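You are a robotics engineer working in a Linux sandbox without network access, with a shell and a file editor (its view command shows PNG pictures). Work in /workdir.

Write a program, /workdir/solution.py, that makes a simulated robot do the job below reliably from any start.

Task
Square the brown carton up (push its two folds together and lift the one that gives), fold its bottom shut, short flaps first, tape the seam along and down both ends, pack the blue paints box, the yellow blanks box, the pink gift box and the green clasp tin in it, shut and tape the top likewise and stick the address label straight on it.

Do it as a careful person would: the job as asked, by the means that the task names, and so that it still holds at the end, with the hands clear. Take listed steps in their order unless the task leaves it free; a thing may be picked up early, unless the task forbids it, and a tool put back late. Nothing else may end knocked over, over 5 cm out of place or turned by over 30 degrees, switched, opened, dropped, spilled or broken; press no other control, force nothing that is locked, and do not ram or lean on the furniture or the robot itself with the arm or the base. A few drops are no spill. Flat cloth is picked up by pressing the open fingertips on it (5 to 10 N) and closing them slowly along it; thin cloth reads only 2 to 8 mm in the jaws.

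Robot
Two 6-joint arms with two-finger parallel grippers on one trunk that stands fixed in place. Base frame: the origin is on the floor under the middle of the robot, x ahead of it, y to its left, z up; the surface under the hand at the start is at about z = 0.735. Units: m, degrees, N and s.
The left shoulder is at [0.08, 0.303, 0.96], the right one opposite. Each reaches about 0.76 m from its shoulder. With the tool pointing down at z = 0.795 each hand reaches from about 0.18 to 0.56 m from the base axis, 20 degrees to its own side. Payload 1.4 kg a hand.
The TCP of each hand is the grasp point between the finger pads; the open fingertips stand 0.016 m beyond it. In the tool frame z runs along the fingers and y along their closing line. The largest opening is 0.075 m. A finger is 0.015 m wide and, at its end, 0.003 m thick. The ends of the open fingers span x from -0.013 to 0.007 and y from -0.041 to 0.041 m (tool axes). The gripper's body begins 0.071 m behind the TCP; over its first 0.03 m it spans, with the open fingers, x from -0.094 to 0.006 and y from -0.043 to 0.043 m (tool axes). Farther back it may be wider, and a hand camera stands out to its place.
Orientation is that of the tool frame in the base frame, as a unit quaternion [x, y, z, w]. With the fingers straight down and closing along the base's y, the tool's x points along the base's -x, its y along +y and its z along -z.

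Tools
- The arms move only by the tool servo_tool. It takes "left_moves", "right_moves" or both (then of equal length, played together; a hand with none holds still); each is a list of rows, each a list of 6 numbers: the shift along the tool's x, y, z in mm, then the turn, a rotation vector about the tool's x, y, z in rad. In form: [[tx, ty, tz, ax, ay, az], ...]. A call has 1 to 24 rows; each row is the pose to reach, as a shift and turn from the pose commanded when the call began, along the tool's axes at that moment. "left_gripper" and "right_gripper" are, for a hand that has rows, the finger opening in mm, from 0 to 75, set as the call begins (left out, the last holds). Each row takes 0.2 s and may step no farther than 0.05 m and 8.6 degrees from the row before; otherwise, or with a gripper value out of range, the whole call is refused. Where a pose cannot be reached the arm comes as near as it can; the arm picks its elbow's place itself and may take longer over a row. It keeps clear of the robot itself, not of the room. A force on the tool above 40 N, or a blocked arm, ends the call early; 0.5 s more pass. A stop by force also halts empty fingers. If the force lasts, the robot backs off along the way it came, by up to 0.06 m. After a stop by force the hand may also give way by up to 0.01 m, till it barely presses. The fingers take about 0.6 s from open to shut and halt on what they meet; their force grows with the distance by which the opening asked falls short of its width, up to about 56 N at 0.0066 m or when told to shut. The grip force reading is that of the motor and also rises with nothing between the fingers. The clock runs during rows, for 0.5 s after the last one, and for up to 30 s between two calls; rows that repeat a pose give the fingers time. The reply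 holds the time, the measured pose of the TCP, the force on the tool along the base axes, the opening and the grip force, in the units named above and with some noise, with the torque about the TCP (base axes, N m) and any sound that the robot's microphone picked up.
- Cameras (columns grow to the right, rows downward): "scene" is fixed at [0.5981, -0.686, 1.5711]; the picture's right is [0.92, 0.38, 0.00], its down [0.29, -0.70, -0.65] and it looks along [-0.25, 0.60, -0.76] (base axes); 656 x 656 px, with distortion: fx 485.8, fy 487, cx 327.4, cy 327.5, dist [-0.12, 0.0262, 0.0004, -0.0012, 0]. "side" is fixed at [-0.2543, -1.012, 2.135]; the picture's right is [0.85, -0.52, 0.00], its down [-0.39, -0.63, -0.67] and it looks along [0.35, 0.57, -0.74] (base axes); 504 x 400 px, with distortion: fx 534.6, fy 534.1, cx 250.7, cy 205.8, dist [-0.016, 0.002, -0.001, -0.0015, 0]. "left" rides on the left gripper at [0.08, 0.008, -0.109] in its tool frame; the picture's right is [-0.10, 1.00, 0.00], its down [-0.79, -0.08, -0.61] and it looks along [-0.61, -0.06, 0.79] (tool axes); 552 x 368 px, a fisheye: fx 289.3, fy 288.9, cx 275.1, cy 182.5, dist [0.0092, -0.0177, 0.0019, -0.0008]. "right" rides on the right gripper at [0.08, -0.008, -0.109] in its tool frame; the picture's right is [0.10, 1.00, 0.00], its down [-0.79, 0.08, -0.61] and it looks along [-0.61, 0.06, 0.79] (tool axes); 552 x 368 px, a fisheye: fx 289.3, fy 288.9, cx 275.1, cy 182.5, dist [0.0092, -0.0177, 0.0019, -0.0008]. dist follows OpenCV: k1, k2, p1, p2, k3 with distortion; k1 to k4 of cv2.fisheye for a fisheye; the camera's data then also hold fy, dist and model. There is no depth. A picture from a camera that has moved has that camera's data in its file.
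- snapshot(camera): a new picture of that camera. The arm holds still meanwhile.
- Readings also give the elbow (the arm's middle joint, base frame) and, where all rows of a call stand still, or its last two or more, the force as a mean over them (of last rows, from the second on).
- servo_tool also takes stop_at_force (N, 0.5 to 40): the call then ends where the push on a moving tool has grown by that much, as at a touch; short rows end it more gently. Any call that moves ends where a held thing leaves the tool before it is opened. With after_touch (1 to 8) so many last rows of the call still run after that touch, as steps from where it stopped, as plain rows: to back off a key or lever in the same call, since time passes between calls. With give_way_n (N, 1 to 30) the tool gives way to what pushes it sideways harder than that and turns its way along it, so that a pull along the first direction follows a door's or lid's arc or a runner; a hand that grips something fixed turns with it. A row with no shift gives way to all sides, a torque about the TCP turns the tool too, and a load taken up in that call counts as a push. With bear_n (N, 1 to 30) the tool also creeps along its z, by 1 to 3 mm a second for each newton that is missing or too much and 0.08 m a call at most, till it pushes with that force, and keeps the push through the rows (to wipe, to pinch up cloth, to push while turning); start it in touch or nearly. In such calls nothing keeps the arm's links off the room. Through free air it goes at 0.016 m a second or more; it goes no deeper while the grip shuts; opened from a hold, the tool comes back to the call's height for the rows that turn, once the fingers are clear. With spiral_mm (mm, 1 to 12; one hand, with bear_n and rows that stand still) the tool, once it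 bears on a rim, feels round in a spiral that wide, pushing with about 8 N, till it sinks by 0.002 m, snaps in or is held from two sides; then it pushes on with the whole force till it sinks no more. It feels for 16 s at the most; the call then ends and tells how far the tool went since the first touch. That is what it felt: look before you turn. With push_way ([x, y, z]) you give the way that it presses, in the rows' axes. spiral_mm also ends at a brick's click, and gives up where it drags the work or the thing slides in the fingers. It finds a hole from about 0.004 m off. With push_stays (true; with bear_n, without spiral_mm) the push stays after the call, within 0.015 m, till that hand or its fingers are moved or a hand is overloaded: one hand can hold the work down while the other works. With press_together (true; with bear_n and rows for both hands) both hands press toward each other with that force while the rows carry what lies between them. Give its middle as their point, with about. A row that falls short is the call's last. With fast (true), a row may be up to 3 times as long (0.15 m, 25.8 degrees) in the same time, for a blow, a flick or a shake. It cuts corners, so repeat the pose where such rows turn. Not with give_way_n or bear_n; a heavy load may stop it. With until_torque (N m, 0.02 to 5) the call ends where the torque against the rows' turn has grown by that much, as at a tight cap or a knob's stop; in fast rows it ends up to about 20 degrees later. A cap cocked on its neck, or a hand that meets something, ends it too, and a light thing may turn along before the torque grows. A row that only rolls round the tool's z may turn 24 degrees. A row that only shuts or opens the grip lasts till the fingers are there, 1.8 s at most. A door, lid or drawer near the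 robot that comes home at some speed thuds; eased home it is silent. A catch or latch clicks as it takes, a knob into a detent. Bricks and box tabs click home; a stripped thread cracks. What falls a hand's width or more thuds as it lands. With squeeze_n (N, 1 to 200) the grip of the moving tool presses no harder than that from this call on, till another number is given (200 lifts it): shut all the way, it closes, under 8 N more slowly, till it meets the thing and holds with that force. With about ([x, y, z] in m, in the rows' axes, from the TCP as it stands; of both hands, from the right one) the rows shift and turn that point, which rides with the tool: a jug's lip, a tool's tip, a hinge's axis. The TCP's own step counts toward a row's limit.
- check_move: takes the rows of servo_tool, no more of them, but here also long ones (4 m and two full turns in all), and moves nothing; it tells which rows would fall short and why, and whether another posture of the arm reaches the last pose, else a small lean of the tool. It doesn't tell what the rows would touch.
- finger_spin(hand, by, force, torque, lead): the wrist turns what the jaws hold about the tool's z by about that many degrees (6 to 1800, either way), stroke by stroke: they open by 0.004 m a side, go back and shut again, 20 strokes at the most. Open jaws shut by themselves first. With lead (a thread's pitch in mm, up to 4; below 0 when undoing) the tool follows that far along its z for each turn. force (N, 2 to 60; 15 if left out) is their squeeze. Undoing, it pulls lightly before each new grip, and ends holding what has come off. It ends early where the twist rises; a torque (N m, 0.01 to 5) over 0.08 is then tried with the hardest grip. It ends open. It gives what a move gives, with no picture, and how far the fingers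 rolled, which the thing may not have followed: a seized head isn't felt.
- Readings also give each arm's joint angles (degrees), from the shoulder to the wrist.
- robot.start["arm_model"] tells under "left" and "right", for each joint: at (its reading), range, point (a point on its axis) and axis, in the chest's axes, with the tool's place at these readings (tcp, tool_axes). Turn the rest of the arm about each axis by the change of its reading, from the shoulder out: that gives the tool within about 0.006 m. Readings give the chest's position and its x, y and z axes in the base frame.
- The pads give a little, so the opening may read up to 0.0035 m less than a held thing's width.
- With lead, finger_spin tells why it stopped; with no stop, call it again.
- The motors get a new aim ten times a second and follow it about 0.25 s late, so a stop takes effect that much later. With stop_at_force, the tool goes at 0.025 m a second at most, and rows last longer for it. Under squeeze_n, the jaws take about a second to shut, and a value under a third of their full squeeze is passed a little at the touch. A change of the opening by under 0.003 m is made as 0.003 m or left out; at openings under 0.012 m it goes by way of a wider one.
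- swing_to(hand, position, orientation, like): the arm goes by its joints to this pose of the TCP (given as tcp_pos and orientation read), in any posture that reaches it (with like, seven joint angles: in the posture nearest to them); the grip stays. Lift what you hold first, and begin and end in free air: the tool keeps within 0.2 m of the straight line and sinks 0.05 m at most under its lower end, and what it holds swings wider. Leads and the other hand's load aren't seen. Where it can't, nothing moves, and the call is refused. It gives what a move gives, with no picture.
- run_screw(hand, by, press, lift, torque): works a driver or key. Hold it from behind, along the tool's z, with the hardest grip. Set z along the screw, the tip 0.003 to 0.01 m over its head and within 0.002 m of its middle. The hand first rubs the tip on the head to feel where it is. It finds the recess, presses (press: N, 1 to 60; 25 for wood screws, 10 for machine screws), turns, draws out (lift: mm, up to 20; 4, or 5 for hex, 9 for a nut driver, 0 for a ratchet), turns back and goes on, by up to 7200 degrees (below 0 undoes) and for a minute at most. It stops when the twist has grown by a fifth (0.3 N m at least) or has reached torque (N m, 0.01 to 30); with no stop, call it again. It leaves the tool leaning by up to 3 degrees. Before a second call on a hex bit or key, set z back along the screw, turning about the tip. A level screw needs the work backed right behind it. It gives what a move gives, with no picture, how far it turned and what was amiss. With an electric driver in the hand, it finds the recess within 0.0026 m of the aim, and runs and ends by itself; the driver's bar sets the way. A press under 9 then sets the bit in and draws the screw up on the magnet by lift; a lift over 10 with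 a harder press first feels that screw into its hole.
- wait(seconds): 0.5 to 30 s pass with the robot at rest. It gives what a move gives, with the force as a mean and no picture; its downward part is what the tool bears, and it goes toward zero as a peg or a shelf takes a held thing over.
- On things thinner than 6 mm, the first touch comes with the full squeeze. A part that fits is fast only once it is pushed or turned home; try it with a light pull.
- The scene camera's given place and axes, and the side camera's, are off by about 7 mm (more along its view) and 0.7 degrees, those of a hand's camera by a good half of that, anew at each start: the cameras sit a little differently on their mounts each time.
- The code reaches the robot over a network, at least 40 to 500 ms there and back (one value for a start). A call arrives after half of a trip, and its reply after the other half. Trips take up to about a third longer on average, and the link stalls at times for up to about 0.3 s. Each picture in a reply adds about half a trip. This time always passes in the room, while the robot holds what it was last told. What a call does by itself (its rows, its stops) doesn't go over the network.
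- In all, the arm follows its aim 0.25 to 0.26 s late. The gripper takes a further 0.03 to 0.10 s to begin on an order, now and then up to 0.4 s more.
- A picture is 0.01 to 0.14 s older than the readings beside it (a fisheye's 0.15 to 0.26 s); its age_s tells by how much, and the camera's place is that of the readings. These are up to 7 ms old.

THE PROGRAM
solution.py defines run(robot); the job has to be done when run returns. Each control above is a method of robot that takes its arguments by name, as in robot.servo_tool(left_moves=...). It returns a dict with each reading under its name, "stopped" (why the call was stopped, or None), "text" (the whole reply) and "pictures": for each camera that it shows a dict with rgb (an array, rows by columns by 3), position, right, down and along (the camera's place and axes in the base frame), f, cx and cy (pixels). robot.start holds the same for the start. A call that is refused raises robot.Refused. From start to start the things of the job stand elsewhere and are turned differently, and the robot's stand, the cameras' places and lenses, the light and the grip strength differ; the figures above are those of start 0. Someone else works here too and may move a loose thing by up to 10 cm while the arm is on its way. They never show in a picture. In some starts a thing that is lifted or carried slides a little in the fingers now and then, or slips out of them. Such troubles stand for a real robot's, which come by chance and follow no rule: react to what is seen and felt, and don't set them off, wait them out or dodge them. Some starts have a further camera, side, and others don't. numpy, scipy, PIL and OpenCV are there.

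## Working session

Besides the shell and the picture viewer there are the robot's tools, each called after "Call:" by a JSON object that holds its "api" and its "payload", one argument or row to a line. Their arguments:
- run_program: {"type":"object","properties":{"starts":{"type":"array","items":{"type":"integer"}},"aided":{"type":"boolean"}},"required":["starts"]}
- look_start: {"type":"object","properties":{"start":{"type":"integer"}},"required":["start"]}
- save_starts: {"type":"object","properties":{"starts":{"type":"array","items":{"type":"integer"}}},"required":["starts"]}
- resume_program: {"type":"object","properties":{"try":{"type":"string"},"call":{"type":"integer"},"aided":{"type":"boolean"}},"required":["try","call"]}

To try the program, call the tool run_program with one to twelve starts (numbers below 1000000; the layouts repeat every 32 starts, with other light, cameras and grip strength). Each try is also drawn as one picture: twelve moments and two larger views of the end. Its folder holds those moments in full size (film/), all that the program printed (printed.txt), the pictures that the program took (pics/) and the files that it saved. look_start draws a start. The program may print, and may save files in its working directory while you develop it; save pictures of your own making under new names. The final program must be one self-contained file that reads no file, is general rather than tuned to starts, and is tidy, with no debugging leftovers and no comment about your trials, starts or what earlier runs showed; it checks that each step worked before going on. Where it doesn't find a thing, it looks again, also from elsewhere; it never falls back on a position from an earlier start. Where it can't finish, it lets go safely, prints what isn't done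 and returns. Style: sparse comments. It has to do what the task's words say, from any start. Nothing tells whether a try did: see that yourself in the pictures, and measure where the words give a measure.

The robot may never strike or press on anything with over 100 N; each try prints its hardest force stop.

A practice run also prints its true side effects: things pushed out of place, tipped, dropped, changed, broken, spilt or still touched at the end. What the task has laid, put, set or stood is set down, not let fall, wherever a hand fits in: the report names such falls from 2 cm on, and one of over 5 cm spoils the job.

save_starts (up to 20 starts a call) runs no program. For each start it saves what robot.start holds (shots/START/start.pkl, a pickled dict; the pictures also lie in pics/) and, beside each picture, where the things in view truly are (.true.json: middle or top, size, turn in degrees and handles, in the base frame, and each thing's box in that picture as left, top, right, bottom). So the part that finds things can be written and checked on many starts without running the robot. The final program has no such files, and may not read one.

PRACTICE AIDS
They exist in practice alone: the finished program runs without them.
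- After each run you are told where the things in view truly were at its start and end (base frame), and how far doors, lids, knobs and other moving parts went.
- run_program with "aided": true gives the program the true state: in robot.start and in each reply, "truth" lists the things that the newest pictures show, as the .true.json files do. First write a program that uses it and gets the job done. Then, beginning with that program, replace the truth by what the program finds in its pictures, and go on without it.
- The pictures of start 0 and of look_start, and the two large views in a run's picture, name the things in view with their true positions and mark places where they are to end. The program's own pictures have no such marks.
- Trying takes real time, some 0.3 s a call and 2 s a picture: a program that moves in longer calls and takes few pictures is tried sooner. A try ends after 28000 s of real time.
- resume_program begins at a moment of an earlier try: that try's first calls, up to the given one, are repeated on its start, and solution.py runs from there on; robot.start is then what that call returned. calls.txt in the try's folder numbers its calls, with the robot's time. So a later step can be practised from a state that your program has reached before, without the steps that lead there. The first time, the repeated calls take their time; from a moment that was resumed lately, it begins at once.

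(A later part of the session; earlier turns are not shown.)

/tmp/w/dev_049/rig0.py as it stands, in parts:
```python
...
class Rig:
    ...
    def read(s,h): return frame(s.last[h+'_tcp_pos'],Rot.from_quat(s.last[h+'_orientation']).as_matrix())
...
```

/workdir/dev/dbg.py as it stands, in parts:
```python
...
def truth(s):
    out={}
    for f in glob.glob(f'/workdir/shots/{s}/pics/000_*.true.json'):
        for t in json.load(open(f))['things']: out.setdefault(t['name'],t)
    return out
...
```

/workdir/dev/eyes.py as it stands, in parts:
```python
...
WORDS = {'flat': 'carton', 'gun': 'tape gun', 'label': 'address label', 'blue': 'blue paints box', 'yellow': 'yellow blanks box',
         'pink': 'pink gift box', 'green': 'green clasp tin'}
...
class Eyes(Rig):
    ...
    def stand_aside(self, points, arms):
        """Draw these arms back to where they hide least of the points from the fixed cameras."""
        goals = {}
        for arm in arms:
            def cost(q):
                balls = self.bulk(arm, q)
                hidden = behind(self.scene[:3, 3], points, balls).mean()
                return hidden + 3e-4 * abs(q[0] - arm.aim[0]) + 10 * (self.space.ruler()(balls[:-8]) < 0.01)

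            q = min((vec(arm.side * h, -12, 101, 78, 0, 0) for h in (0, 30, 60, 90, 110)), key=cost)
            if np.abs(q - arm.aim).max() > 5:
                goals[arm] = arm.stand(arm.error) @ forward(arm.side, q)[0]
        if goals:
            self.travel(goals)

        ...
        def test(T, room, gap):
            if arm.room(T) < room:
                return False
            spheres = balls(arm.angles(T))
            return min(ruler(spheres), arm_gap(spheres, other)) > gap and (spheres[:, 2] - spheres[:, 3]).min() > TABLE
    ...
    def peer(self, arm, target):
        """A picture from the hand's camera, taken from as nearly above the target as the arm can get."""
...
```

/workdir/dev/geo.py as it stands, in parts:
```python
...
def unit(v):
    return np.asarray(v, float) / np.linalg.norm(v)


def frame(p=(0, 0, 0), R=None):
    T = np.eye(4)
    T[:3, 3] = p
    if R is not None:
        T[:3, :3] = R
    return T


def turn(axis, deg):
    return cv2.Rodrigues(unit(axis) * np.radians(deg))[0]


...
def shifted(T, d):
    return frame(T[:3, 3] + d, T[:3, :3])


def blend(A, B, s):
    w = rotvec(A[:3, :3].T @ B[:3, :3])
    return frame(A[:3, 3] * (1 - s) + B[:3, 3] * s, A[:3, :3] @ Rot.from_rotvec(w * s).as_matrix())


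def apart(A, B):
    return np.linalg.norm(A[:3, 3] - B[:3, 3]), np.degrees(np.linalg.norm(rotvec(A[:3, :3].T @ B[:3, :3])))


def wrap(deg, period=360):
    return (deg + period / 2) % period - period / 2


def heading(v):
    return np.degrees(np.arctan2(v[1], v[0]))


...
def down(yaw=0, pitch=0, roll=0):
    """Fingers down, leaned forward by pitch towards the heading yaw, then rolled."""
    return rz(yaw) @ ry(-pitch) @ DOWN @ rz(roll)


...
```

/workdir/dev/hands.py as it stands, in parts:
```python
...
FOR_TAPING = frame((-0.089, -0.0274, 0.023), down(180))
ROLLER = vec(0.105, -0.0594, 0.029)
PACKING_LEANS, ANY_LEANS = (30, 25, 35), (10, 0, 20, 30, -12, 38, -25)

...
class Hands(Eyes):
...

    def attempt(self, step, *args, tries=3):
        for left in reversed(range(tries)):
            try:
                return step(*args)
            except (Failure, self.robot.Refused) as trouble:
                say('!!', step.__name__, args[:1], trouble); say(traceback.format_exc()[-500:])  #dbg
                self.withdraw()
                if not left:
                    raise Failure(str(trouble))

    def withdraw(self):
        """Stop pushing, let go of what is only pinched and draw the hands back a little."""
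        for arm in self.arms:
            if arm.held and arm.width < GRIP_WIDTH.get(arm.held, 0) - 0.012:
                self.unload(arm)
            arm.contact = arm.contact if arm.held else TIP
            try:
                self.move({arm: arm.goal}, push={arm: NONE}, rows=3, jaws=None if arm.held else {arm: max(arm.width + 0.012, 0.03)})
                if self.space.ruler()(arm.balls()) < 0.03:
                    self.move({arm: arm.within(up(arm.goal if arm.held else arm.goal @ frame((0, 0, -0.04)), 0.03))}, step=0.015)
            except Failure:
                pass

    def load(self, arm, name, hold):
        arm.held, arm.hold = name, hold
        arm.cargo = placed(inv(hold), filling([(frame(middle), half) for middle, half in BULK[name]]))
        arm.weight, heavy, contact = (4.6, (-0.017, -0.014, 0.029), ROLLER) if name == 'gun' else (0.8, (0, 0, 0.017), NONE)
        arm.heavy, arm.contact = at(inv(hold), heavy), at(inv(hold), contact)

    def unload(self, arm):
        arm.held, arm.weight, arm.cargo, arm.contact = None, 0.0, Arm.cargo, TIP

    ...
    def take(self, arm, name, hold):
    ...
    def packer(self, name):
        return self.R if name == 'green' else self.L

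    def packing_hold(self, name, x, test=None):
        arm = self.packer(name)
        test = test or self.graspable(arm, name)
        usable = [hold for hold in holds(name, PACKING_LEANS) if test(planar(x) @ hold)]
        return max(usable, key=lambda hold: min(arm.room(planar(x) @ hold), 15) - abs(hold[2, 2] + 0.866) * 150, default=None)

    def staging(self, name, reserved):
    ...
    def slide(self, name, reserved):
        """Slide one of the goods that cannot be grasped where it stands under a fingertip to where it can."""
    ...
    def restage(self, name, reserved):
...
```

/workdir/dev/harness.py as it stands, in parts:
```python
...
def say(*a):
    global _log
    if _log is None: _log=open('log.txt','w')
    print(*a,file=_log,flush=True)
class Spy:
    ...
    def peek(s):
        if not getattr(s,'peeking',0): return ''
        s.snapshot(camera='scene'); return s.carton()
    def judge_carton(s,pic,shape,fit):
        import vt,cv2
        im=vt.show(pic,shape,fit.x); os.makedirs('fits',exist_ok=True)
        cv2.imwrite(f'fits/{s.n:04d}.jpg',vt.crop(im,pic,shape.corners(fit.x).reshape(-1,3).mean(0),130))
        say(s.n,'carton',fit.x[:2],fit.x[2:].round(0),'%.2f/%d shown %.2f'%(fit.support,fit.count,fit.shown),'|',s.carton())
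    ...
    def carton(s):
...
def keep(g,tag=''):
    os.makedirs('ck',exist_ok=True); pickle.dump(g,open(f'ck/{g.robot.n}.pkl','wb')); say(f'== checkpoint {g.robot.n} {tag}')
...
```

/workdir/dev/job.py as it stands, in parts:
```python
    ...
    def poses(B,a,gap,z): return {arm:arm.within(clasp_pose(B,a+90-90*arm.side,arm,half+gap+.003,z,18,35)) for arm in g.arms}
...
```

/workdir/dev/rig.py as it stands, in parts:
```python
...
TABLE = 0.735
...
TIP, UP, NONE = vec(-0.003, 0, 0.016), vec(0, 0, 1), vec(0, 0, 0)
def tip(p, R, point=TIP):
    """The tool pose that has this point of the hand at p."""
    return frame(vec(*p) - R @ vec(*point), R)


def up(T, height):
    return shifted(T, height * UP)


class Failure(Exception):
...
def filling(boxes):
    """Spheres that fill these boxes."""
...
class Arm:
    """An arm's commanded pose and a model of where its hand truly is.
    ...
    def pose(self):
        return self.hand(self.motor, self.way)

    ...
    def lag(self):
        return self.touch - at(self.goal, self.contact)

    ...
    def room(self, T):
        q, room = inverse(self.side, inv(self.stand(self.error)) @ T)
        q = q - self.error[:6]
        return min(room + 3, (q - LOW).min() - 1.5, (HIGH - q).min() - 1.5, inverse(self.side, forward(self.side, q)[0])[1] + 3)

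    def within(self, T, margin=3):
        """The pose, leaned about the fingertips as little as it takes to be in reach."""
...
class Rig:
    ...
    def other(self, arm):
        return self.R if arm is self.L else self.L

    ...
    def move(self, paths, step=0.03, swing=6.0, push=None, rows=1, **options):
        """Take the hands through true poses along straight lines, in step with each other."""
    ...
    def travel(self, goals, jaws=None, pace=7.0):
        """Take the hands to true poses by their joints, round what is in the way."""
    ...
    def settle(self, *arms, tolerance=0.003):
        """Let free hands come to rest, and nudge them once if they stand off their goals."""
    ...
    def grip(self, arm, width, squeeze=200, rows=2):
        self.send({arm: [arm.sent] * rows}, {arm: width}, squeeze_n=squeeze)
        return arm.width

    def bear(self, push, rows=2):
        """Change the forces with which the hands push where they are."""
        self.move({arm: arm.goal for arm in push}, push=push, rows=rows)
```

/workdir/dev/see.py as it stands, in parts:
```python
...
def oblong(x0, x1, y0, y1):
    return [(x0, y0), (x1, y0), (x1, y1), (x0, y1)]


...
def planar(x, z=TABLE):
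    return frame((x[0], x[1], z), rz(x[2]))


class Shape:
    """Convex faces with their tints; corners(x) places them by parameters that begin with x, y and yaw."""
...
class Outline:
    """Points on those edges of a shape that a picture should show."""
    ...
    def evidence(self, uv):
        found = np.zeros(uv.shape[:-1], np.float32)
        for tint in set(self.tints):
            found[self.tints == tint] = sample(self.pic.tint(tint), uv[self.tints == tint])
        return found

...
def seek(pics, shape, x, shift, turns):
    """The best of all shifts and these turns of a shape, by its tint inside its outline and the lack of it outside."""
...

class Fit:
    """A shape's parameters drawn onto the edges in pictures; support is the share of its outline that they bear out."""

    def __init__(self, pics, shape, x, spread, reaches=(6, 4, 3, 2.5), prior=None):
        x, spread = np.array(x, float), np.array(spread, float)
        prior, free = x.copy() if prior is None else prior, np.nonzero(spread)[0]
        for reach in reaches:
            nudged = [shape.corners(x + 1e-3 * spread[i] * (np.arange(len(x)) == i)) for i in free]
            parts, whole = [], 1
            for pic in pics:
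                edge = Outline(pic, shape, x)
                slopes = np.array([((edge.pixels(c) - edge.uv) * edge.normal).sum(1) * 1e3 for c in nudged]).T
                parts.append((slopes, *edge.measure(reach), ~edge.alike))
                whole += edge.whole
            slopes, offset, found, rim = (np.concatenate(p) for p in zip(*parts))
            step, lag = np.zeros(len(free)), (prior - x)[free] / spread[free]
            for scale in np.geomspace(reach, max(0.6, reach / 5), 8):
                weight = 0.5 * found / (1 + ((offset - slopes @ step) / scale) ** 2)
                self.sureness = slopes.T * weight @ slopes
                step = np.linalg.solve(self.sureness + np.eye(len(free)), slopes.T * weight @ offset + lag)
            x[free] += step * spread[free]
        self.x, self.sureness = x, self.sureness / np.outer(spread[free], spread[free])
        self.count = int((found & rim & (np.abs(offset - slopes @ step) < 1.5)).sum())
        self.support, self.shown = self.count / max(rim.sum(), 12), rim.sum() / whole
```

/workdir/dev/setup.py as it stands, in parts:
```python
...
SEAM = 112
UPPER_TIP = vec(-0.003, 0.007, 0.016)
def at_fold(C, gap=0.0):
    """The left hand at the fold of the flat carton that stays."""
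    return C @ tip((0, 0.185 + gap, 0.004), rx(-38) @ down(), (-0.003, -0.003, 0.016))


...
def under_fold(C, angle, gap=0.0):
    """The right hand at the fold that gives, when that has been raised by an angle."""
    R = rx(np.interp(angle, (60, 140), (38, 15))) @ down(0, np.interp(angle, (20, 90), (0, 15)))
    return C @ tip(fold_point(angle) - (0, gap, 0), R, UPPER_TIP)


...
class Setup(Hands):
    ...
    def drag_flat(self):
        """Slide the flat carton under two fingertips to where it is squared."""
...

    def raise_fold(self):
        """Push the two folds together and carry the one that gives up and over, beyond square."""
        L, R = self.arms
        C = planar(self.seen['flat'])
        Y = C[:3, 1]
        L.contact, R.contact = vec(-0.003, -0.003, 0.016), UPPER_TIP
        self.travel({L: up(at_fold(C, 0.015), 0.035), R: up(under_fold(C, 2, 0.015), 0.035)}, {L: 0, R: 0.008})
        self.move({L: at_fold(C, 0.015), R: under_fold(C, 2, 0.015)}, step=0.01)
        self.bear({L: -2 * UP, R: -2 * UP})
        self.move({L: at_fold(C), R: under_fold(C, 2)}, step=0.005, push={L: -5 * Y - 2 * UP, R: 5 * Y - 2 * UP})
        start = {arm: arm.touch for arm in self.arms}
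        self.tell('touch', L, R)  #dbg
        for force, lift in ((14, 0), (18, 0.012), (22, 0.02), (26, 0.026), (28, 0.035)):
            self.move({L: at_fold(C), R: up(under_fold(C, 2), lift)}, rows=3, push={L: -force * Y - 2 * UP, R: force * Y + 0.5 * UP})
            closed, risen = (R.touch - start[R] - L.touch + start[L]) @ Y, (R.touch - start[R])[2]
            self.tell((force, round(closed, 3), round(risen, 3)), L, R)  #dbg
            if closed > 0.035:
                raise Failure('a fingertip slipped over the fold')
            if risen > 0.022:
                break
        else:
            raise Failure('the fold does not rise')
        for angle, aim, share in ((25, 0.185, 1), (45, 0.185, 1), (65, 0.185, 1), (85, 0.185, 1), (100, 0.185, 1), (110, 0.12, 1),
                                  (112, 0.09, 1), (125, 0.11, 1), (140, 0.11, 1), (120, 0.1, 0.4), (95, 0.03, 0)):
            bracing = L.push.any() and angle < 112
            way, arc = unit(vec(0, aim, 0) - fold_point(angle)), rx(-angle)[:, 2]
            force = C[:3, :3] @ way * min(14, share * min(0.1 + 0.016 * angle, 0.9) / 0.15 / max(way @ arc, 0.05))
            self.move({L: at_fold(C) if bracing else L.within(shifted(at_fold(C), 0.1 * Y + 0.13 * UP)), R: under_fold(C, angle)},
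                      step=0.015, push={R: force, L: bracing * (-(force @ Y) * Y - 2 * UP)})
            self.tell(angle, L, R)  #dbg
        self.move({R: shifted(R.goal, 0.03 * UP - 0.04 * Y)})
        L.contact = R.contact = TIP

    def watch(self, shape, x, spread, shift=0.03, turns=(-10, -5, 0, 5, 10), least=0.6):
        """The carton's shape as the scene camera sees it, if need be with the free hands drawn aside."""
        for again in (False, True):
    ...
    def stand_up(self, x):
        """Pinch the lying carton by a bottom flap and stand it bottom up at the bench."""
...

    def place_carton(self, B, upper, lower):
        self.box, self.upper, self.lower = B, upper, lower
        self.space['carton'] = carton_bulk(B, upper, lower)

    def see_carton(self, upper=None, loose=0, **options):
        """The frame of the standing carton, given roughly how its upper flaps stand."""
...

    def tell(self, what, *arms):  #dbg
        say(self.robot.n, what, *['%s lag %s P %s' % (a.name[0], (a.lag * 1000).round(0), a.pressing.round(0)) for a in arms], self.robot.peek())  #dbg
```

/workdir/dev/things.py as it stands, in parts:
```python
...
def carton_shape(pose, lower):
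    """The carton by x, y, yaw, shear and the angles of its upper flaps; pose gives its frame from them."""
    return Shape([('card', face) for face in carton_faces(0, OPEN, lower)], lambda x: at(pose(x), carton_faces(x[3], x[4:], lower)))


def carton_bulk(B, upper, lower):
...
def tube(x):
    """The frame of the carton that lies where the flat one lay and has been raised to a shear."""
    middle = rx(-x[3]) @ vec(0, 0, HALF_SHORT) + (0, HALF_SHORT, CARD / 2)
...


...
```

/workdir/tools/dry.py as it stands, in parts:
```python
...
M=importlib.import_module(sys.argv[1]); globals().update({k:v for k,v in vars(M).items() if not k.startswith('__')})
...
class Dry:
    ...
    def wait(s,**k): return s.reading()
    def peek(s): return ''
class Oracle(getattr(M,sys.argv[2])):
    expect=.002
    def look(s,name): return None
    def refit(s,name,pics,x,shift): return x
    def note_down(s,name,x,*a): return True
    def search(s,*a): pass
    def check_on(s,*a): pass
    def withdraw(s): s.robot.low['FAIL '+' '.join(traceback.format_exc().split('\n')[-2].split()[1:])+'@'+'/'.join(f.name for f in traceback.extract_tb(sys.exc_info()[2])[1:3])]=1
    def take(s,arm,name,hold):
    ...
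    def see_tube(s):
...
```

```bash
cd /workdir; cp -r dev old/dev3; cat > dev/seal.py <<'EOF'
from setup import *

TOP, ROLLER_RADIUS = 0.053, 0.012
END = HALF_LONG + CARD / 2


def hinge(B, wall):
    """The frame of an upper flap's crease, x outward and z up, by the heading of its wall in the carton's frame."""
    return B @ frame(R=rz(wall)) @ frame((HALF_SHORT, 0, 0.051) if wall % 180 else (HALF_LONG, 0, 0.047))


def on_flap(H, angle, radius, along, gap):
    return at(H, ry(-angle) @ vec(gap, along, radius))


def inward(H, angle):
    return -H[:3, :3] @ ry(-angle)[:, 0]


def on_short(B, arm, angle, gap=0.003, radius=None):
    H = hinge(B, 90 - 90 * arm.side)
    R = ry(np.interp(angle, (130, 150, 172), (25, 8, -10))) @ down(-90 * arm.side, 5 * (arm.side < 0))
    radius = radius or np.interp(angle, (45, 120, 150), (0.06, 0.05, 0.058))
    return arm.within(tip(on_flap(H, angle, radius, 0.025 * arm.side, gap), H[:3, :3] @ R), 1)


def on_near(B, angle, gap=0.002, radius=0.055):
    H = hinge(B, 90)
    return tip(on_flap(H, angle, radius, 0.012, gap), H[:3, :3] @ down(180, np.interp(angle, (0, 90), (70, 45))))


def round_far(B, angle, ahead=0):
    return tip(on_flap(hinge(B, -90), angle, 0.05, 0.068, 0), B[:3, :3] @ rx(-angle - ahead) @ down(180, 55))


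def on_far(B, angle, radius=0.06):
    return tip(on_flap(hinge(B, -90), angle, radius, 0.068, 0.002), B[:3, :3] @ down(180, 55), TIP + (0, 0.025, 0))


def on_seam(B, lean=30):
    return B @ tip((0.07, 0, TOP), down(180, lean))


def gun_at(B, x, z, tilt):
    """The tape gun with its roller at x along the seam and z over it, and its handle tilted up from the way ahead."""
    return B @ frame((x, 0, TOP + z), ry(180 - tilt) @ rx(-90)) @ frame(-ROLLER)


def on_wall(middle, outward, arm, reach):
    """The shut fingertips against the wall that faces the heading outward."""
    n = rz(outward)[:, 0]
    return arm.within(tip(middle + n * reach, turn(np.cross(UP, n), 18) @ down(outward - 90 * arm.side + 15 * (arm.side < 0), 35)))


class Sealing(Setup):
    """Shutting and taping the flaps that are uppermost."""

    def turn_carton(self, yaw):
        """Clasp the standing carton by two fingertips, turn it towards a heading as far as the hands go and centre it on the bench."""
        B = self.box
        now = heading(B[:3, 0])
        axis = wrap(now - 95, 90) + 95
        half = (HALF_SHORT if round((now - axis) / 90) % 2 else HALF_LONG) + 0.005
        by = np.clip(wrap(yaw - now + 120) - 120, 42 - axis, 140 - axis)
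        to = frame((*self.bench[:2, 3], B[2, 3]), rz(now + by))

        def clasp(s, gap=0.0, high=0.0):
            middle = up(blend(B, to, s), 0.03 + high)[:3, 3]
            return {arm: on_wall(middle, axis + s * by + 90 - 90 * arm.side, arm, half + gap) for arm in self.arms}

        def squeeze(s, force):
            return {arm: -arm.side * force * rz(axis + s * by)[:, 0] for arm in self.arms}

        self.travel(clasp(0, 0.03, 0.06), {arm: 0 for arm in self.arms})
        self.move(clasp(0, 0.02))
        self.move(clasp(0), step=0.006, push=squeeze(0, 1))
        self.bear(squeeze(0, 5))
        self.tell('clasp', *self.arms)  #dbg
        n = 1 + int(abs(by) / 31)
        for k in range(n):
            way = [clasp(s) for s in (k + np.arange(1, 5) / 4) / n]
            self.move({arm: [poses[arm] for poses in way] for arm in self.arms}, step=0.015, swing=9, push=squeeze((k + 1) / n, 5))
            self.place_carton(blend(B, to, (k + 1) / n), self.upper, self.lower)
        self.tell('turned', *self.arms)  #dbg
        self.bear(squeeze(1, 0))
        self.move(clasp(1, 0.02))
        self.move(clasp(1, 0.03, 0.06))

    def set_straight(self, yaw):
        """Bring the standing carton to the bench with this heading."""
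        for _ in range(7):
            B = self.see_carton()
            if abs(wrap(heading(B[:3, 0]) - yaw)) < 7 and apart(up(self.bench, B[2, 3] - TABLE), B)[0] < 0.02:
                return B
            self.turn_carton(yaw)
        raise Failure('the carton does not turn')

    def shut_short(self, limit):
        """Fold both short flaps in beyond level, so that they stay; limit is how far the goods let the right one go."""
        B, arms = self.see_carton(loose=6), self.arms
        first = {arm: min(angle, 75) for arm, angle in zip(arms, self.upper)}
        self.travel({arm: arm.within(up(on_short(B, arm, first[arm], 0.025), 0.03)) for arm in arms}, {arm: 0 for arm in arms})
        self.move({arm: on_short(B, arm, first[arm], 0.025) for arm in arms})
        self.settle(*arms)
        for angles, force in (((0, 15, 30, 45), 2), ((60, 75, 90), 2.5), ((105, 120, 135), 3), ((150,), 4.5), ((172,), 4.5)):
            ways = {arm: np.clip(angles, first[arm], most) for arm, most in zip(arms, (172, limit))}
            self.move({arm: [on_short(B, arm, a) for a in way] for arm, way in ways.items()}, step=0.01,
                      push={arm: force * inward(hinge(B, 90 - 90 * arm.side), way[-1]) for arm, way in ways.items()})
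            self.tell(angles[-1], *arms)  #dbg
        self.move({arm: on_short(B, arm, 110, radius=0.05) for arm in arms}, step=0.015, push={arm: NONE for arm in arms})
        self.move({arm: on_short(B, arm, 80, 0.085, 0.03) for arm in arms})
        self.see_carton((94, np.interp(limit, (112, 172), (62, 94)), *self.upper[2:]), 6)

    def twist_far(self, B, start, push):
        """Break the crease of the pinched far flap by turning the hand, and hold it half folded."""
        self.move({self.L: [round_far(B, a, 3) for a in np.linspace(min(start + 10, 55), 55, 5)] + [round_far(B, 38)]},
                  step=0.008, swing=5, push={self.L: push})
        self.tell('twist', self.L)  #dbg

    def shut_long(self, packed):
        """Fold the long flaps down, the near one against the pinched far one, and leave the left hand holding the seam."""
        L, R = self.arms
        B = self.see_carton(loose=6)
        Y, (near, far) = B[:3, 1], np.clip(self.upper[2:], -15, 60)
        pinning = B @ tip((-0.065, 0.02, 0.042), down(0, 45))
        self.travel({L: L.within(up(round_far(B, far), 0.06)), R: up(pinning, 0.09) if packed else on_near(B, near, 0.025)},
                    {L: 0.05, R: 0 if packed else 0.07})
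        self.settle(L, R)
        self.move({L: round_far(B, far), R: pinning if packed else R.goal}, step=0.012, push={R: -3 * UP * packed})
        self.grip(L, 0, rows=3)
        self.tell('pinch', L, R)  #dbg
        if not 0.0012 < L.width < 0.006:
            raise Failure('the far flap is not pinched')
        if packed:
            self.twist_far(B, far, -3 * UP)
            self.move({R: up(pinning, 0.033) @ frame((0, 0, -0.07))}, push={R: NONE})
            self.place_carton(B, (90, 90, near, 38), self.lower)
            self.travel({R: on_near(B, near, 0.025)}, {R: 0.07})
        self.move({R: on_near(B, near, radius=0.06)}, step=0.008)
        for force in (4, 6, 8, 10, 12) if near < 20 else ():
            self.move({R: on_near(B, 18, radius=0.06), L: L.goal}, rows=2, push={R: -force * Y - UP, L: force * Y - 2 * UP})
            self.tell(force, L, R)  #dbg
            if (L.lag - R.lag) @ Y > 0.001:
                break
        for angle in (max(near, 40), 65, 90):
            force = 3 * inward(hinge(B, 90), angle)
            self.move({R: on_near(B, angle), L: L.goal}, step=0.008, push={R: force, L: -(force @ Y) * Y - UP})
            self.tell(angle, L, R)  #dbg
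        self.bear({R: -12 * UP, L: NONE})
        if R.lag[2] > 0.016:
            raise Failure('the near flap does not go down')
        if not packed:
            self.twist_far(B, far, -UP)
        L.contact = TIP + (0, 0.025, 0)
        self.move({L: on_far(B, 35, 0.057)}, swing=5, jaws={L: 0.05})
        B = self.see_carton((90, 90, 90, 28), 3, shift=0.015, least=0.45)
        for angle, force in ((55, 4), (72, 6.5), (90, 8.5)):
            self.move({L: on_far(B, angle)}, step=0.008, push={L: force * inward(hinge(B, -90), angle)})
            self.tell(angle, L, R)  #dbg
        L.contact = TIP
        self.move({L: on_seam(B, 55)}, rows=3, push={L: -12 * UP})
        self.move({L: on_seam(B, 50), R: R.goal}, rows=3, push={L: -16 * UP, R: NONE})
        self.move({R: shifted(R.goal, (-0.02, -0.1, 0.06))})
        self.move({L: on_seam(B)}, rows=3)
        self.place_carton(B, SHUT, self.lower)
        self.tell('hold', L)  #dbg
        if abs(L.lag[2]) > 0.012:
            raise Failure('the long flaps are not shut')

    def hold_seam(self):
        self.travel({self.L: up(on_seam(self.box), 0.04)}, {self.L: 0.05})
        self.move({self.L: on_seam(self.box)}, step=0.012)
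        self.bear({self.L: -14 * UP})

    def lay_strip(self, stop):
        """Roll tape up the right end and along the seam to x = stop, and cut it; the left hand holds the carton until the roller nears it."""
        L, R = self.arms
        B = self.see_carton(shift=0.015, least=0.45)
        X, wall, held = B[:3, 0], -END - ROLLER_RADIUS, L.goal

        def roll(x, z, tilt=112, along=0.0, lift=0.0, **options):
            goals, push = {R: gun_at(B, x, z, tilt) @ R.hold}, {R: along * X + lift * UP}
            if L.push.any():
                goals[L], push[L] = held, -along * X - 16 * UP
            self.heard = ''
            self.move(goals, push=push, **options)
            self.tell_gun(B, (x, z, tilt, along, lift))  #dbg
            return at(inv(B), R.touch) - TOP * UP

        self.travel({R: gun_at(B, wall - 0.04, 0.02, 115) @ R.hold})
        roll(wall - 0.03, -0.045)
        for depth in (0, 0.008, 0.016, 0.024, 0.032):
            off = roll(wall + depth, -0.045, along=1, step=0.008, rows=2)[0] - wall
            if R.pressing @ X > 1.3:
                break
        else:
            raise Failure('the roller does not meet the carton')
        lever = np.cross(R.pose[:3, 2], R.touch - R.pose[:3, 3]) @ X
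        self.load(R, 'gun', R.hold @ frame(R=rz(np.degrees(off / lever))))
        roll(wall - 0.006, -0.056, rows=2)
        roll(wall, -0.052, along=2, rows=2)
        roll(wall, -0.046, along=5.5, lift=0.5, rows=3)
        roll(wall, -0.012, along=5.5, lift=0.5, step=0.007)
        if 'rip' not in self.heard:
            roll(wall - 0.03, -0.012)
            raise Failure('the tape does not take hold')
        for z in (0.002, 0.008, 0.015, 0.023, 0.032):
            if roll(wall + 0.002, z, along=3.5, lift=0.5, step=0.005)[0] > wall + 0.011:
                break
        else:
            raise Failure('the roller does not get over the edge')
        x = max(at(inv(B), R.touch)[0], -0.1)
        roll(x, ROLLER_RADIUS, along=0.5, lift=-2, step=0.008)
        roll(x + 0.005, ROLLER_RADIUS, along=0.5, lift=-5.5, rows=2)
        roll(-0.02, ROLLER_RADIUS, 100, 0.5, -5.5, step=0.009)
        laid = 'rip' in self.heard
        if stop > -0.02:
            self.bear({L: NONE}, rows=3)
            self.move({L: L.within(shifted(L.goal, 0.09 * X + 0.04 * UP))})
            self.stand_aside(at(B, TOP * UP)[None], [L])
            roll(stop, ROLLER_RADIUS, 90, 0.5, -5.5, step=0.009)
        roll(stop + 0.003, ROLLER_RADIUS, 115, lift=-3)
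        roll(stop + 0.003, ROLLER_RADIUS, 126, lift=-3)
        roll(stop - 0.02, 0.09, 110)
        if not laid:
            raise Failure('the tape does not run')

    def tell_gun(self, B, what):  #dbg
        say(self.robot.n, 'roll', vec(*what) * (1000, 1000, 1, 1, 1), 'at', ((at(inv(B), self.R.touch) - TOP * UP) * 1000).round(0), 'P', (self.R.pressing @ B[:3, :3]).round(1), self.heard, self.robot.gun(self.R, B))  #dbg
EOF
cat dev/vt.py | head -50; python3 - <<'EOF'
import json,glob
for f in sorted(glob.glob('/workdir/shots/10/pics/*scene.true.json'))[:1]:
    for t in json.load(open(f)) if isinstance(json.load(open(f)),list) else json.load(open(f)).get('things',[]):
        if 'gun' in t['name'] or t['name']=='brown carton' or 'label' in t['name']: print(t)
EOF
```

```text
"""offline vision helpers"""
from eyes import *
from dbg import start,truth,canvas,dots,mont,text,line
import pickle,time
np.set_printoptions(precision=3,suppress=True,linewidth=200)
def blind(st,own=None,cal=None):
    out=[]
    for n,s in (('left',1),('right',-1)):
        a=Arm(n,s,st)
        if n==own: out.append(placed(a.read,hand_balls(a.width)[:30])+(0,0,0,.002)); continue
        P=forward(s,a.aim)[1]
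        out+= [a.shape()(a.aim)+(0,0,0,.018),np.c_[np.linspace(P[0],P[2],8),np.full(8,.05)]]
    out.append(np.c_[grid((-.04,.05),np.linspace(-.36,.36,13),.92).reshape(-1,3),np.full(26,.075)]); out.append(np.array([(0,0,z,.05) for z in np.arange(1,1.7,.05)]))
    return np.vstack(out)
def pic(st,c): return Picture(st['pictures'][c],View(st['pictures'][c]).T,blind(st,c))
def show(p,shape,x,im=None,s=2,col=None):
    im=canvas(p,s) if im is None else im
    e=Outline(p,shape,x)
    if len(e.P):
        off,ok=e.measure(2.5)
        dots(im,e.uv[ok],col or (0,255,0),s); dots(im,e.uv[~ok],(0,0,255),s)
    return im
def crop(im,p,P,r,s=2):
    u,v=(p.pixel(np.array(P,float))*s).astype(int); r=int(r*s)
    return cv2.getRectSubPix(im,(2*r,2*r),(float(u),float(v)))
NAMES={'blue':'blue paints box','yellow':'yellow blanks box','pink':'pink gift box','green':'green clasp tin','gun':'red tape gun','label':'address label'}
def true_x(T,k):
    if k=='flat':
        t=T.get('brown carton back wall')
        if not t: return None
        a=vec(*t['axis']); c=vec(*t['centre'])+.075*np.cross(a,(0,0,1)); return vec(c[0],c[1],heading(-a))
    t=T.get(NAMES[k])
    if t and k=='gun': return vec(*(vec(*t['centre'])+rz(t['yaw'])@vec(.037,.0094,0))[:2],t['yaw'])
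    return None if not t else vec(*t['centre'][:2],t['yaw']+90*(k=='label'))
def true_pic(st,c,T):
    p=pic(st,c); faces=[]
    for k in ('blue','yellow','pink','green','flat','label'):
        x=true_x(T,k)
        if x is not None:
            S=SHAPES[k]; n=1 if k=='label' else 99
            faces+=list(zip(S.tints[:n],S.corners(x)[:n]))
    S=Shape(faces); M=frame((.45,.1,TABLE))
    D=lambda x:M@frame((x[0],x[1],x[3]),rz(x[2])@rx(x[4])@ry(x[5]))@inv(M)
    S=S.posed(D); x=seek([p],S,np.zeros(6),.04,(-1.5,0,1.5)); f=Fit([p],S,x,(.03,.03,2,.015,1,1),(8,6,4,3,2.5,2.5))
    p.T=inv(D(f.x))@p.T; p.fit=f
    return p
{'name': 'brown carton', 'centre': [0.423, 0.124, 0.737], 'size': [0.22, 0.101, 0.004], 'yaw': -90.0, 'tilt': 0, 'foot_top_z': [0.735, 0.738]}
{'name': 'address label', 'centre': [0.558, 0.384, 0.81], 'size': [0.076, 0.114, 0.0], 'yaw': -90.0, 'tilt': 0, 'foot_top_z': [0.809, 0.811], 'box': [501, 246, 559, 292]}
{'name': 'red tape gun', 'centre': [0.446, -0.252, 0.764], 'size': [0.307, 0.125, 0.058], 'yaw': 2.0, 'tilt': 0, 'foot_top_z': [0.735, 0.793], 'handles': [[0.354, -0.273, 0.764]], 'box': [230, 361, 330, 489]}
```

```bash
cd /workdir; cat >> dev/seal.py <<'EOF'

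    def park_gun(self):
        if self.R.held:
            self.attempt(self.relay_gun, self.park, FOR_TAPING, arms=[self.R])

    def tape_end(self, stop, packed=False):
        """Lay one strip from the right end, after shutting the long flaps if they stand open."""
        self.park_gun()
        self.see_flaps()
        if min(self.upper[2:]) < 80:
            self.shut_long(packed)
        else:
            self.hold_seam()
        self.attempt(self.take, self.R, 'gun', FOR_TAPING, arms=[self.R])
        self.checkpoint('gun')  #dbg
        self.lay_strip(stop)
        self.park_gun()
        if self.L.push.any():
            self.bear({self.L: NONE})
            self.move({self.L: up(self.L.goal, 0.04)})
        self.see_flaps()
        if min(self.upper[2:]) < 80:
            raise Failure('the tape does not hold the flaps')

    def see_flaps(self):
        """Find the standing carton and the angles of its long flaps."""
        self.stand_aside(filling(self.space['carton'])[:, :3], self.arms)
        pic, high = self.look('scene'), self.box[2, 3]
        shape = carton_shape(lambda x: planar(x, high), self.lower)
        x = np.r_[self.box[:2, 3], heading(self.box[:3, 0]), 0, self.upper]
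        for _ in range(2):
            x = seek([pic], shape, x, 0.04, (-10, -5, 0, 5, 10))
            for k in (6, 7):
                x = max((np.r_[x[:k], angle, x[k + 1:]] for angle in range(-10, 91, 10)), key=lambda x: likeness(pic, shape, x))
        self.place_carton(planar(x, high), x[4:], self.lower)
        return self.see_carton(loose=5)

    def seal(self, packed):
        """Shut the flaps that are uppermost and tape them with two strips that overlap, one from each end."""
        self.attempt(self.set_straight, SEAM)
        self.attempt(self.shut_short, 112 if packed else 172)
        self.checkpoint('short')  #dbg
        self.attempt(self.tape_end, 0.055, packed)
        self.checkpoint('strip')  #dbg
        self.attempt(self.set_straight, SEAM - 180)
        self.place_carton(self.box @ frame(R=rz(180)), SHUT, self.lower)
        self.checkpoint('round')  #dbg
        self.attempt(self.tape_end, -0.02)
EOF
python3 - <<'EOF'
import re
def sub(f,a,b,n=1):
    s=open(f).read(); assert s.count(a)>=1,(f,a); open(f,'w').write(s.replace(a,b) if n==0 else s.replace(a,b,n))
sub('dev/see.py','''class Fit:''','''def likeness(pic, shape, x):
    """How much of a shape's outline has its tint inside and not outside."""
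    edge = Outline(pic, shape, x)
    inside, outside = (edge.evidence(edge.uv + d * edge.normal)[~edge.alike] for d in (-2, 3))
    return (inside - outside - 0.35).sum()


class Fit:''')
sub('dev/hands.py','''    def attempt(self, step, *args, tries=3):''','''    def attempt(self, step, *args, tries=3, arms=None):''')
sub('dev/hands.py','''                self.withdraw()
''','''                self.withdraw(arms or self.arms)
''')
sub('dev/hands.py','''    def withdraw(self):''','''    def withdraw(self, arms):''')
sub('dev/hands.py','''        for arm in self.arms:
            if arm.held and''','''        for arm in arms:
            if arm.held and''')
sub('dev/hands.py',"PACKING_LEANS, ANY_LEANS = (30, 25, 35), (10, 0, 20, 30, -12, 38, -25)","PACKING_LEANS, ANY_LEANS = {'blue': 30, 'yellow': 30, 'pink': 30, 'green': 10}, (10, 0, 20, 30, -12, 38, -25)")
sub('dev/hands.py','''        usable = [hold for hold in holds(name, PACKING_LEANS) if test(planar(x) @ hold)]
        return max(usable, key=lambda hold: min(arm.room(planar(x) @ hold), 15) - abs(hold[2, 2] + 0.866) * 150, default=None)
''','''        for off in (0, -5, 5):
            usable = [hold for hold in holds(name, [PACKING_LEANS[name] + off]) if test(planar(x) @ hold)]
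            if usable:
                return max(usable, key=lambda hold: arm.room(planar(x) @ hold))
        return None
''')
sub('tools/dry.py',"def withdraw(s):","def withdraw(s,arms):")
sub('tools/dry.py',"    def peek(s): return ''","    def peek(s): return ''\n    def gun(s,*a): return ''")
# raising from any angle, and the loop round it
sub('dev/setup.py','''    def raise_fold(self):
        """Push the two folds together and carry the one that gives up and over, beyond square."""
        L, R = self.arms
        C = planar(self.seen['flat'])
        Y = C[:3, 1]
        L.contact, R.contact = vec(-0.003, -0.003, 0.016), UPPER_TIP
        self.travel({L: up(at_fold(C, 0.015), 0.035), R: up(under_fold(C, 2, 0.015), 0.035)}, {L: 0, R: 0.008})
        self.move({L: at_fold(C, 0.015), R: under_fold(C, 2, 0.015)}, step=0.01)
        self.bear({L: -2 * UP, R: -2 * UP})
        self.move({L: at_fold(C), R: under_fold(C, 2)}, step=0.005, push={L: -5 * Y - 2 * UP, R: 5 * Y - 2 * UP})
        start = {arm: arm.touch for arm in self.arms}
''','''    def push_folds(self, C):
        """Push the two folds of the flat carton together until the one that gives rises."""
        L, R = self.arms
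        Y = C[:3, 1]
        self.bear({L: -2 * UP, R: -2 * UP})
        self.move({L: at_fold(C), R: under_fold(C, 2)}, rows=10, push={L: -5 * Y - 2 * UP, R: 5 * Y - 2 * UP})
        start = {arm: arm.touch for arm in self.arms}
''')
sub('dev/setup.py','''            if risen > 0.022:
                break
        else:
            raise Failure('the fold does not rise')
        for angle''','''            if risen > 0.022:
                return
        raise Failure('the fold does not rise')

    def raise_fold(self, start, most):
        """Carry the fold that gives up and over, so far beyond square that it springs back to square."""
        L, R = self.arms
        C = planar(self.seen['flat'])
        Y = C[:3, 1]
        L.contact, R.contact = vec(-0.003, -0.003, 0.016), UPPER_TIP
        self.travel({L: up(at_fold(C, 0.015), 0.035), R: up(under_fold(C, start, 0.015), 0.035)}, {L: 0, R: 0.008})
        self.move({L: at_fold(C, 0.015), R: under_fold(C, start, 0.015)}, step=0.01)
        if start < 10:
            self.push_folds(C)
        else:
            self.move({L: at_fold(C), R: under_fold(C, start)}, rows=6, push={L: -2 * Y - 2 * UP, R: Y})
        for angle''')
sub('dev/setup.py',"(125, 0.11, 1), (140, 0.11, 1), (120, 0.1, 0.4), (95, 0.03, 0)):\n            bracing = L.push.any() and angle < 112","(125, 0.11, 1), (most, 0.11, 1), (120, 0.1, 0.4), (95, 0.03, 0)):\n            if angle < start:\n                continue\n            bracing = L.push.any() and angle < 112")
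sub('dev/setup.py','''    def place_carton(self''','''    def square_up(self):
        """Raise the carton from wherever it has got to, until it stays square, and stand it up."""
        most = 140
        for _ in range(4):
            x = self.see_tube()
            if x[3] > -7:
                return self.stand_up(x)
            if x[3] < -80:
                self.drag_flat()
            most += min(6, -x[3]) * (x[3] > -25)
            self.raise_fold(2 if x[3] < -80 else 90 + x[3], most)
        raise Failure('the carton does not stay square')

    def place_carton(self''')
sub('dev/setup.py','''    def tell(self''','''    def checkpoint(self, tag):  #dbg
        type(self.robot).__name__ == 'Dry' or keep(self, tag)  #dbg

    def tell(self''')
sub('dev/harness.py','''    def judge_carton''','''    def gun(s,arm,B):
        if not getattr(s,'peeking',0): return ''
        import seal as M
        s.snapshot(camera='scene'); t=s.truth.get('red tape gun')
        if not t or t['n']!=s.n or not t.get('handles'): return s.carton()
        G=arm.pose@M.inv(arm.hold); c=M.vec(*t['centre']); d=M.unit(M.vec(*t['handles'][0])-c); m=G[:3,:3]@M.unit(M.vec(-.093,-.018,0))
        T=M.frame(c,M.Rot.from_rotvec(np.cross(m,d)).as_matrix()@G[:3,:3]); a=s.truth.get('brown carton')
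        Bt=B
        if a and a['n']==s.n:
            c=min((M.vec(*a['centre'])+M.rz(a['yaw'])@M.vec(0,k,0) for k in (.075,-.075)),key=lambda c:np.linalg.norm(c-B[:3,3])); h=M.heading(B[:3,0])
            Bt=M.frame(c,M.rz(h+M.wrap(a['yaw']-h,180)))
        X=(M.inv(Bt)@T)[:3,0]
        return 'TRUE %s tilt %.0f'%(((M.at(M.inv(Bt)@T,(.142,-.05,0))-(0,0,.053))*1000).round(0),np.degrees(np.arctan2(-X[2],-X[0])))
    def judge_carton''')
EOF
cat > dev/work.py <<'EOF'
from seal import *

FLOOR = 0.0085
# For each turn of the carton about its seam, the height of its middle.
POSTURES = {180: 0.127, -90: 0.077, 90: 0.077, 0: 0.053}
# Where each of the goods enters the carton and where it ends: x, x, y, z, and its tilt away from the wall.
STOWAGE = {'blue': (-0.035, -0.058, 0.037, FLOOR, 15), 'yellow': (-0.04, -0.062, -0.037, FLOOR, -15),
           'pink': (-0.04, -0.06, -0.03, FLOOR + GOODS['yellow'][2], -8), 'green': (0.025, 0.024, 0.028, FLOOR, 6)}
LABEL_PINCH, LABEL_SIDE = 0.046, -0.029
LABEL = Shape([('white', [(*p, 0) for p in oblong(-0.057, 0.057, -0.038, 0.038)])])


def on_end(pivot, yaw, arm, gap):
    """One corner of the shut fingertips against an end wall, so that the carton can swing about it."""
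    R = rz(yaw + 90 - 90 * arm.side)
    return tip(pivot + R[:, 0] * (END + 0.003 + gap), R @ rx(-30 * arm.side) @ down(180, 40, -120 * arm.side))


class Job(Sealing):
    """Turning the carton over, packing and labelling it."""

    def see_posture(self):
        """How the carton with its shut bottom is turned about its seam, and its place."""
        x = np.r_[self.box[:2, 3], heading(self.box[:3, 0]), 0, OPEN]
        self.stand_aside(filling(self.space['carton'])[:, :3], self.arms)
        pic, fits = self.look('scene'), []
        for roll, high in POSTURES.items():
            shape = carton_shape(lambda x, T=frame(high * UP, rx(roll)): planar(x) @ T, SHUT)
            fit = Fit([pic], shape, seek([pic], shape, x, 0.08, range(-24, 25, 8)), (0.03, 0.03, 10, 0, 4, 4, 4, 4), (9, 6, 4, 3, 2.5))
            fits.append((fit.count * fit.support, roll, fit, shape))
        _, roll, fit, shape = max(fits, key=lambda f: f[0])
        say('postures', [(f[1], round(f[0])) for f in fits]); self.robot.judge_carton(pic, shape, fit)  #dbg
        if fit.support < 0.6:
            raise Failure('the carton is not as it should be')
        self.place_carton(planar(fit.x) @ frame(POSTURES[roll] * UP, rx(roll)), fit.x[4:], SHUT)
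        return roll, fit.x[:3]

    def swing(self, pivot, high, low, yaw):
        """Hang the carton between two fingertips at a pivot, let it swing round and set it down on the bench."""
        def clasp(p, yaw, gap=0.0):
            return {arm: on_end(p, yaw, arm, gap) for arm in self.arms}

        def squeeze(yaw, force):
            return {arm: -arm.side * force * rz(yaw)[:, 0] for arm in self.arms}

        now, spot = heading(self.box[:3, 0]), self.bench[:3, 3]
        self.travel(clasp(pivot, now, 0.022), {arm: 0 for arm in self.arms})
        self.settle(*self.arms)
        self.move(clasp(pivot, now), step=0.006, push=squeeze(now, 1))
        self.bear(squeeze(now, 6))
        self.tell('clasp', *self.arms)  #dbg
        self.space['carton'] = [(frame(spot + 0.09 * UP, rz(yaw)), (0.112, 0.13, 0.09))]
        self.move(clasp(spot + (high - 0.03) * UP, 98), step=0.012, push=squeeze(98, 6))
        self.move(clasp(spot + high * UP, 98), step=0.008)
        self.move(clasp(spot + high * UP, yaw), rows=8, push=squeeze(yaw, 6))
        self.tell('hung', *self.arms)  #dbg
        self.move(clasp(spot + low * UP, yaw), step=0.009)
        self.tell('down', *self.arms)  #dbg
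        self.bear(squeeze(yaw, 0))
        self.move(clasp(spot + low * UP, yaw, 0.022))
        self.box = frame(spot, rz(yaw))

    def turn_upright(self):
        for _ in range(6):
            roll, x = self.see_posture()
            if roll == 0:
                return
            if roll == 180:
                self.swing(at(planar(x), (0, 0.05, 0.121)), 0.205, 0.128, 98)
            else:
                self.swing(at(planar(x), (0, -0.032 * np.sign(roll), 0.075)), 0.14, 0.084, SEAM)
        raise Failure('the carton does not turn over')

    def fetch(self, name):
        """Take one of the goods as it has to be held for packing, moving it first if that cannot be done where it is."""
        for _ in range(4):
            self.check_on(name)
            hold = self.packing_hold(name, self.seen[name])
            if hold is not None:
                return self.take(self.packer(name), name, hold)
            if not self.restage(name, self.turning):
                self.slide(name, self.turning)
        raise Failure(f'the {WORDS[name]} cannot be taken')

    def stow(self, name):
        arm = self.packer(name)
        if not arm.held:
            self.fetch(name)
        F, (entry, x, y, z, tilt) = up(self.see_carton(loose=4), TABLE - self.box[2, 3]), STOWAGE[name]
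        facing = heading(-arm.hold[:3, 0])
        hold = frame(R=rz(90 + 90 * arm.side - facing + wrap(facing, 180) * (name != 'green'))) @ arm.hold

        def pose(x, y, z, share=1.0):
            return F @ frame((x, y, z), rx(tilt * share)) @ hold

        z += 0.025 * abs(np.sin(np.radians(tilt)))
        way = [arm.within(pose(entry, 0, 0.215, 0), 6), arm.within(pose(entry, 0.6 * y, 0.137, 0.6), 4), arm.within(pose(x + 0.002, y, 0.097), 2)]
        self.travel({arm: way[0]})
        self.settle(arm)
        self.move({arm: way[1:]}, step=0.015)
        self.settle(arm)
        self.tell('in', arm)  #dbg
        self.move({arm: [pose(x + 0.002, y, z + 0.01), pose(x, y, z - 0.002)]}, step=0.011)
        self.tell('set', arm)  #dbg
        if arm.lag[2] > 0.017 or np.hypot(*arm.lag[:2]) > 0.025:
            self.move({arm: way[::-1]}, step=0.02)
            raise Failure(f'the {WORDS[name]} does not go in')
        self.unload(arm)
        self.grip(arm, arm.width + 0.011, rows=3)
        self.move({arm: [pose(x + 0.002, y, z + 0.03), *way[::-1]]}, step=0.02)
        self.tell('out', arm)  #dbg

    def pack(self):
        self.attempt(self.set_straight, SEAM)
        for name in STOWAGE:
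            self.stand_aside(filling(self.space['carton'])[:, :3], [self.other(self.packer(name))])
            self.attempt(self.stow, name, tries=4)
            self.checkpoint(name)  #dbg

    def return_gun(self):
        self.attempt(self.relay_gun, self.gun_home, self.by_handle)

    def peel_label(self):
        """Pinch the label's free end and lift it off the feeder; gives the hold."""
        L = self.L
        self.check_on('label')
        pic = self.peer(L, vec(*self.seen['label'][:2], TABLE + LABEL_HIGH))
        if pic and not self.note_down('label', self.refit('label', [pic], self.seen['label'], 0.025), 0.5, 0.3):
            self.search('label')
        A, roomy = planar(self.seen['label'], TABLE + LABEL_HIGH), self.roomy(L, 0.026, ('label',))
        holds = [tip((-LABEL_PINCH, 0, 0), down(yaw, lean, -90)) for lean in (65, 72, 57, 50) for yaw in (0, 12, -12, 24, -24)]
        hold = next((h for h in holds if all(roomy(A @ h @ frame((0, 0, -back)), 3, 0.01) for back in (0, 0.05))), holds[0])
        self.travel({L: A @ hold @ frame((0, 0, -0.05))}, {L: 0.026})
        self.move({L: A @ hold @ frame((0, 0, -0.025))}, step=0.015)
        self.settle(L)
        self.move({L: A @ hold}, step=0.008)
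        self.grip(L, 0, rows=6)
        self.tell(('label', L.width), L)  #dbg
        self.move({L: up(A @ hold, 0.02)}, step=0.006)
        self.move({L: L.within(up(A @ hold @ frame((0, 0, -0.02)), 0.07))}, step=0.012)
        return hold

    def stick_label(self):
        L, R = self.arms
        self.set_straight(SEAM)
        hold = self.peel_label()
        self.checkpoint('peeled')  #dbg
        B = self.see_carton()
        A = B @ frame((0, LABEL_SIDE, TOP), rz(180))

        def dab(x, high=0.0):
            return B @ tip((x, LABEL_SIDE, TOP + high), down(0, 35))

        self.travel({L: up(A @ hold, 0.08)})
        self.settle(L)
        self.move({L: [up(A @ hold, 0.04), up(A @ hold, 0.006)]}, step=0.008)
        self.travel({R: dab(-0.04, 0.04)}, {R: 0.036})
        for x in (-0.04, -0.005):
            self.move({R: [dab(x, 0.015), dab(x)]}, step=0.01, push={R: NONE})
            self.bear({R: -6 * UP})
        self.grip(L, 0.008, rows=3)
        self.move({L: shifted(L.goal, 0.05 * B[:3, 0])}, step=0.008)
        self.move({L: L.within(shifted(L.goal, 0.04 * B[:3, 0] + 0.055 * UP))})
        self.stand_aside(at(B, TOP * UP)[None], [L])
        for width, xs in ((0.056, (0.02, 0.046, -0.02, -0.046)), (0.016, (-0.046, -0.015, 0.015, 0.046))):
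            for x in xs:
                self.move({R: up(R.goal, 0.012)}, rows=2, push={R: NONE})
                self.move({R: [dab(x, 0.012), dab(x)]}, step=0.012, jaws={R: width})
                self.bear({R: -6 * UP})
        self.move({R: up(R.goal, 0.05)}, rows=3, push={R: NONE})
        self.stand_aside(at(B, TOP * UP)[None], [R])

    def stand_bottom_up(self):
        self.attempt(self.drag_flat)
        self.attempt(self.square_up, tries=4)

    def steps(self):
        return (('finding the things', lambda: self.attempt(self.get_bearings)),
                ('making room', self.clear_table),
                ('squaring the carton', self.stand_bottom_up),
                ('shutting and taping the bottom', lambda: self.seal(False)),
                ('turning the carton upright', lambda: self.attempt(self.turn_upright)),
                ('packing', self.pack),
                ('shutting and taping the top', lambda: self.seal(True)),
                ('putting the tape gun back', self.return_gun),
                ('labelling', lambda: self.attempt(self.stick_label, tries=1)))
EOF
cat > tools/oracle_more.py <<'EOF'
def _tube(s):
    x=np.r_[s.seen['flat'],0 if getattr(s.__dict__.get('robot'),'raised',0) else -88,M.OPEN]; s.robot.raised=1
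    s.space['flat']=carton_bulk(tube(x),OPEN,OPEN); s.stand_aside(filling(s.space['flat'])[:,:3],s.arms); return x
Oracle.see_tube=_tube
def _flaps(s):
    s.stand_aside(filling(s.space['carton'])[:,:3],s.arms); return s.box
Oracle.see_flaps=_flaps
def _posture(s):
    k=s.robot.__dict__.setdefault('posture',[180,-90,0]); roll=k.pop(0); x=np.r_[s.box[:2,3],heading(s.box[:3,0])]
    if roll==-90: x[:2]+=(rz(x[2])@vec(0,-.006,0))[:2]
    s.stand_aside(filling(s.space['carton'])[:,:3],s.arms)
    s.place_carton(planar(x)@frame(M.POSTURES[roll]*UP,rx(roll)),OPEN,SHUT); return roll,x
Oracle.see_posture=_posture
Oracle.push_folds=lambda s,C:s.bear({a:-2*UP for a in s.arms})
Arm.pressing=property(lambda a:a.push*2)
_plain=Oracle.peer
EOF
time python3 tools/dry.py work Job 'g.space.pop("unknown",0)
for w,f in g.steps()[1:]: f()' 10
```

```text
10 256s/3s FAIL the roller does not get over the edge@tape_end/lay_strip=1 ling of the above exception, another exception occurred:

Traceback (most recent call last):
  File "/workdir/tools/dry.py", line 50, in <module>
    try: exec(sys.argv[3])
         ~~~~^^^^^^^^^^^^^
  File "<string>", line 2, in <module>
  File "/workdir/dev/work.py", line 181, in <lambda>
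    ('shutting and taping the bottom', lambda: self.seal(False)),
                                               ~~~~~~~~~^^^^^^^
  File "/workdir/dev/seal.py", line 272, in seal
    self.attempt(self.tape_end, 0.055, packed)
    ~~~~~~~~~~~~^^^^^^^^^^^^^^^^^^^^^^^^^^^^^^
  File "/workdir/dev/hands.py", line 27, in attempt
    raise Failure(str(trouble))
rig.Failure: the roller does not get over the edge

real	0m4.644s
user	0m4.573s
sys	0m0.103s
```

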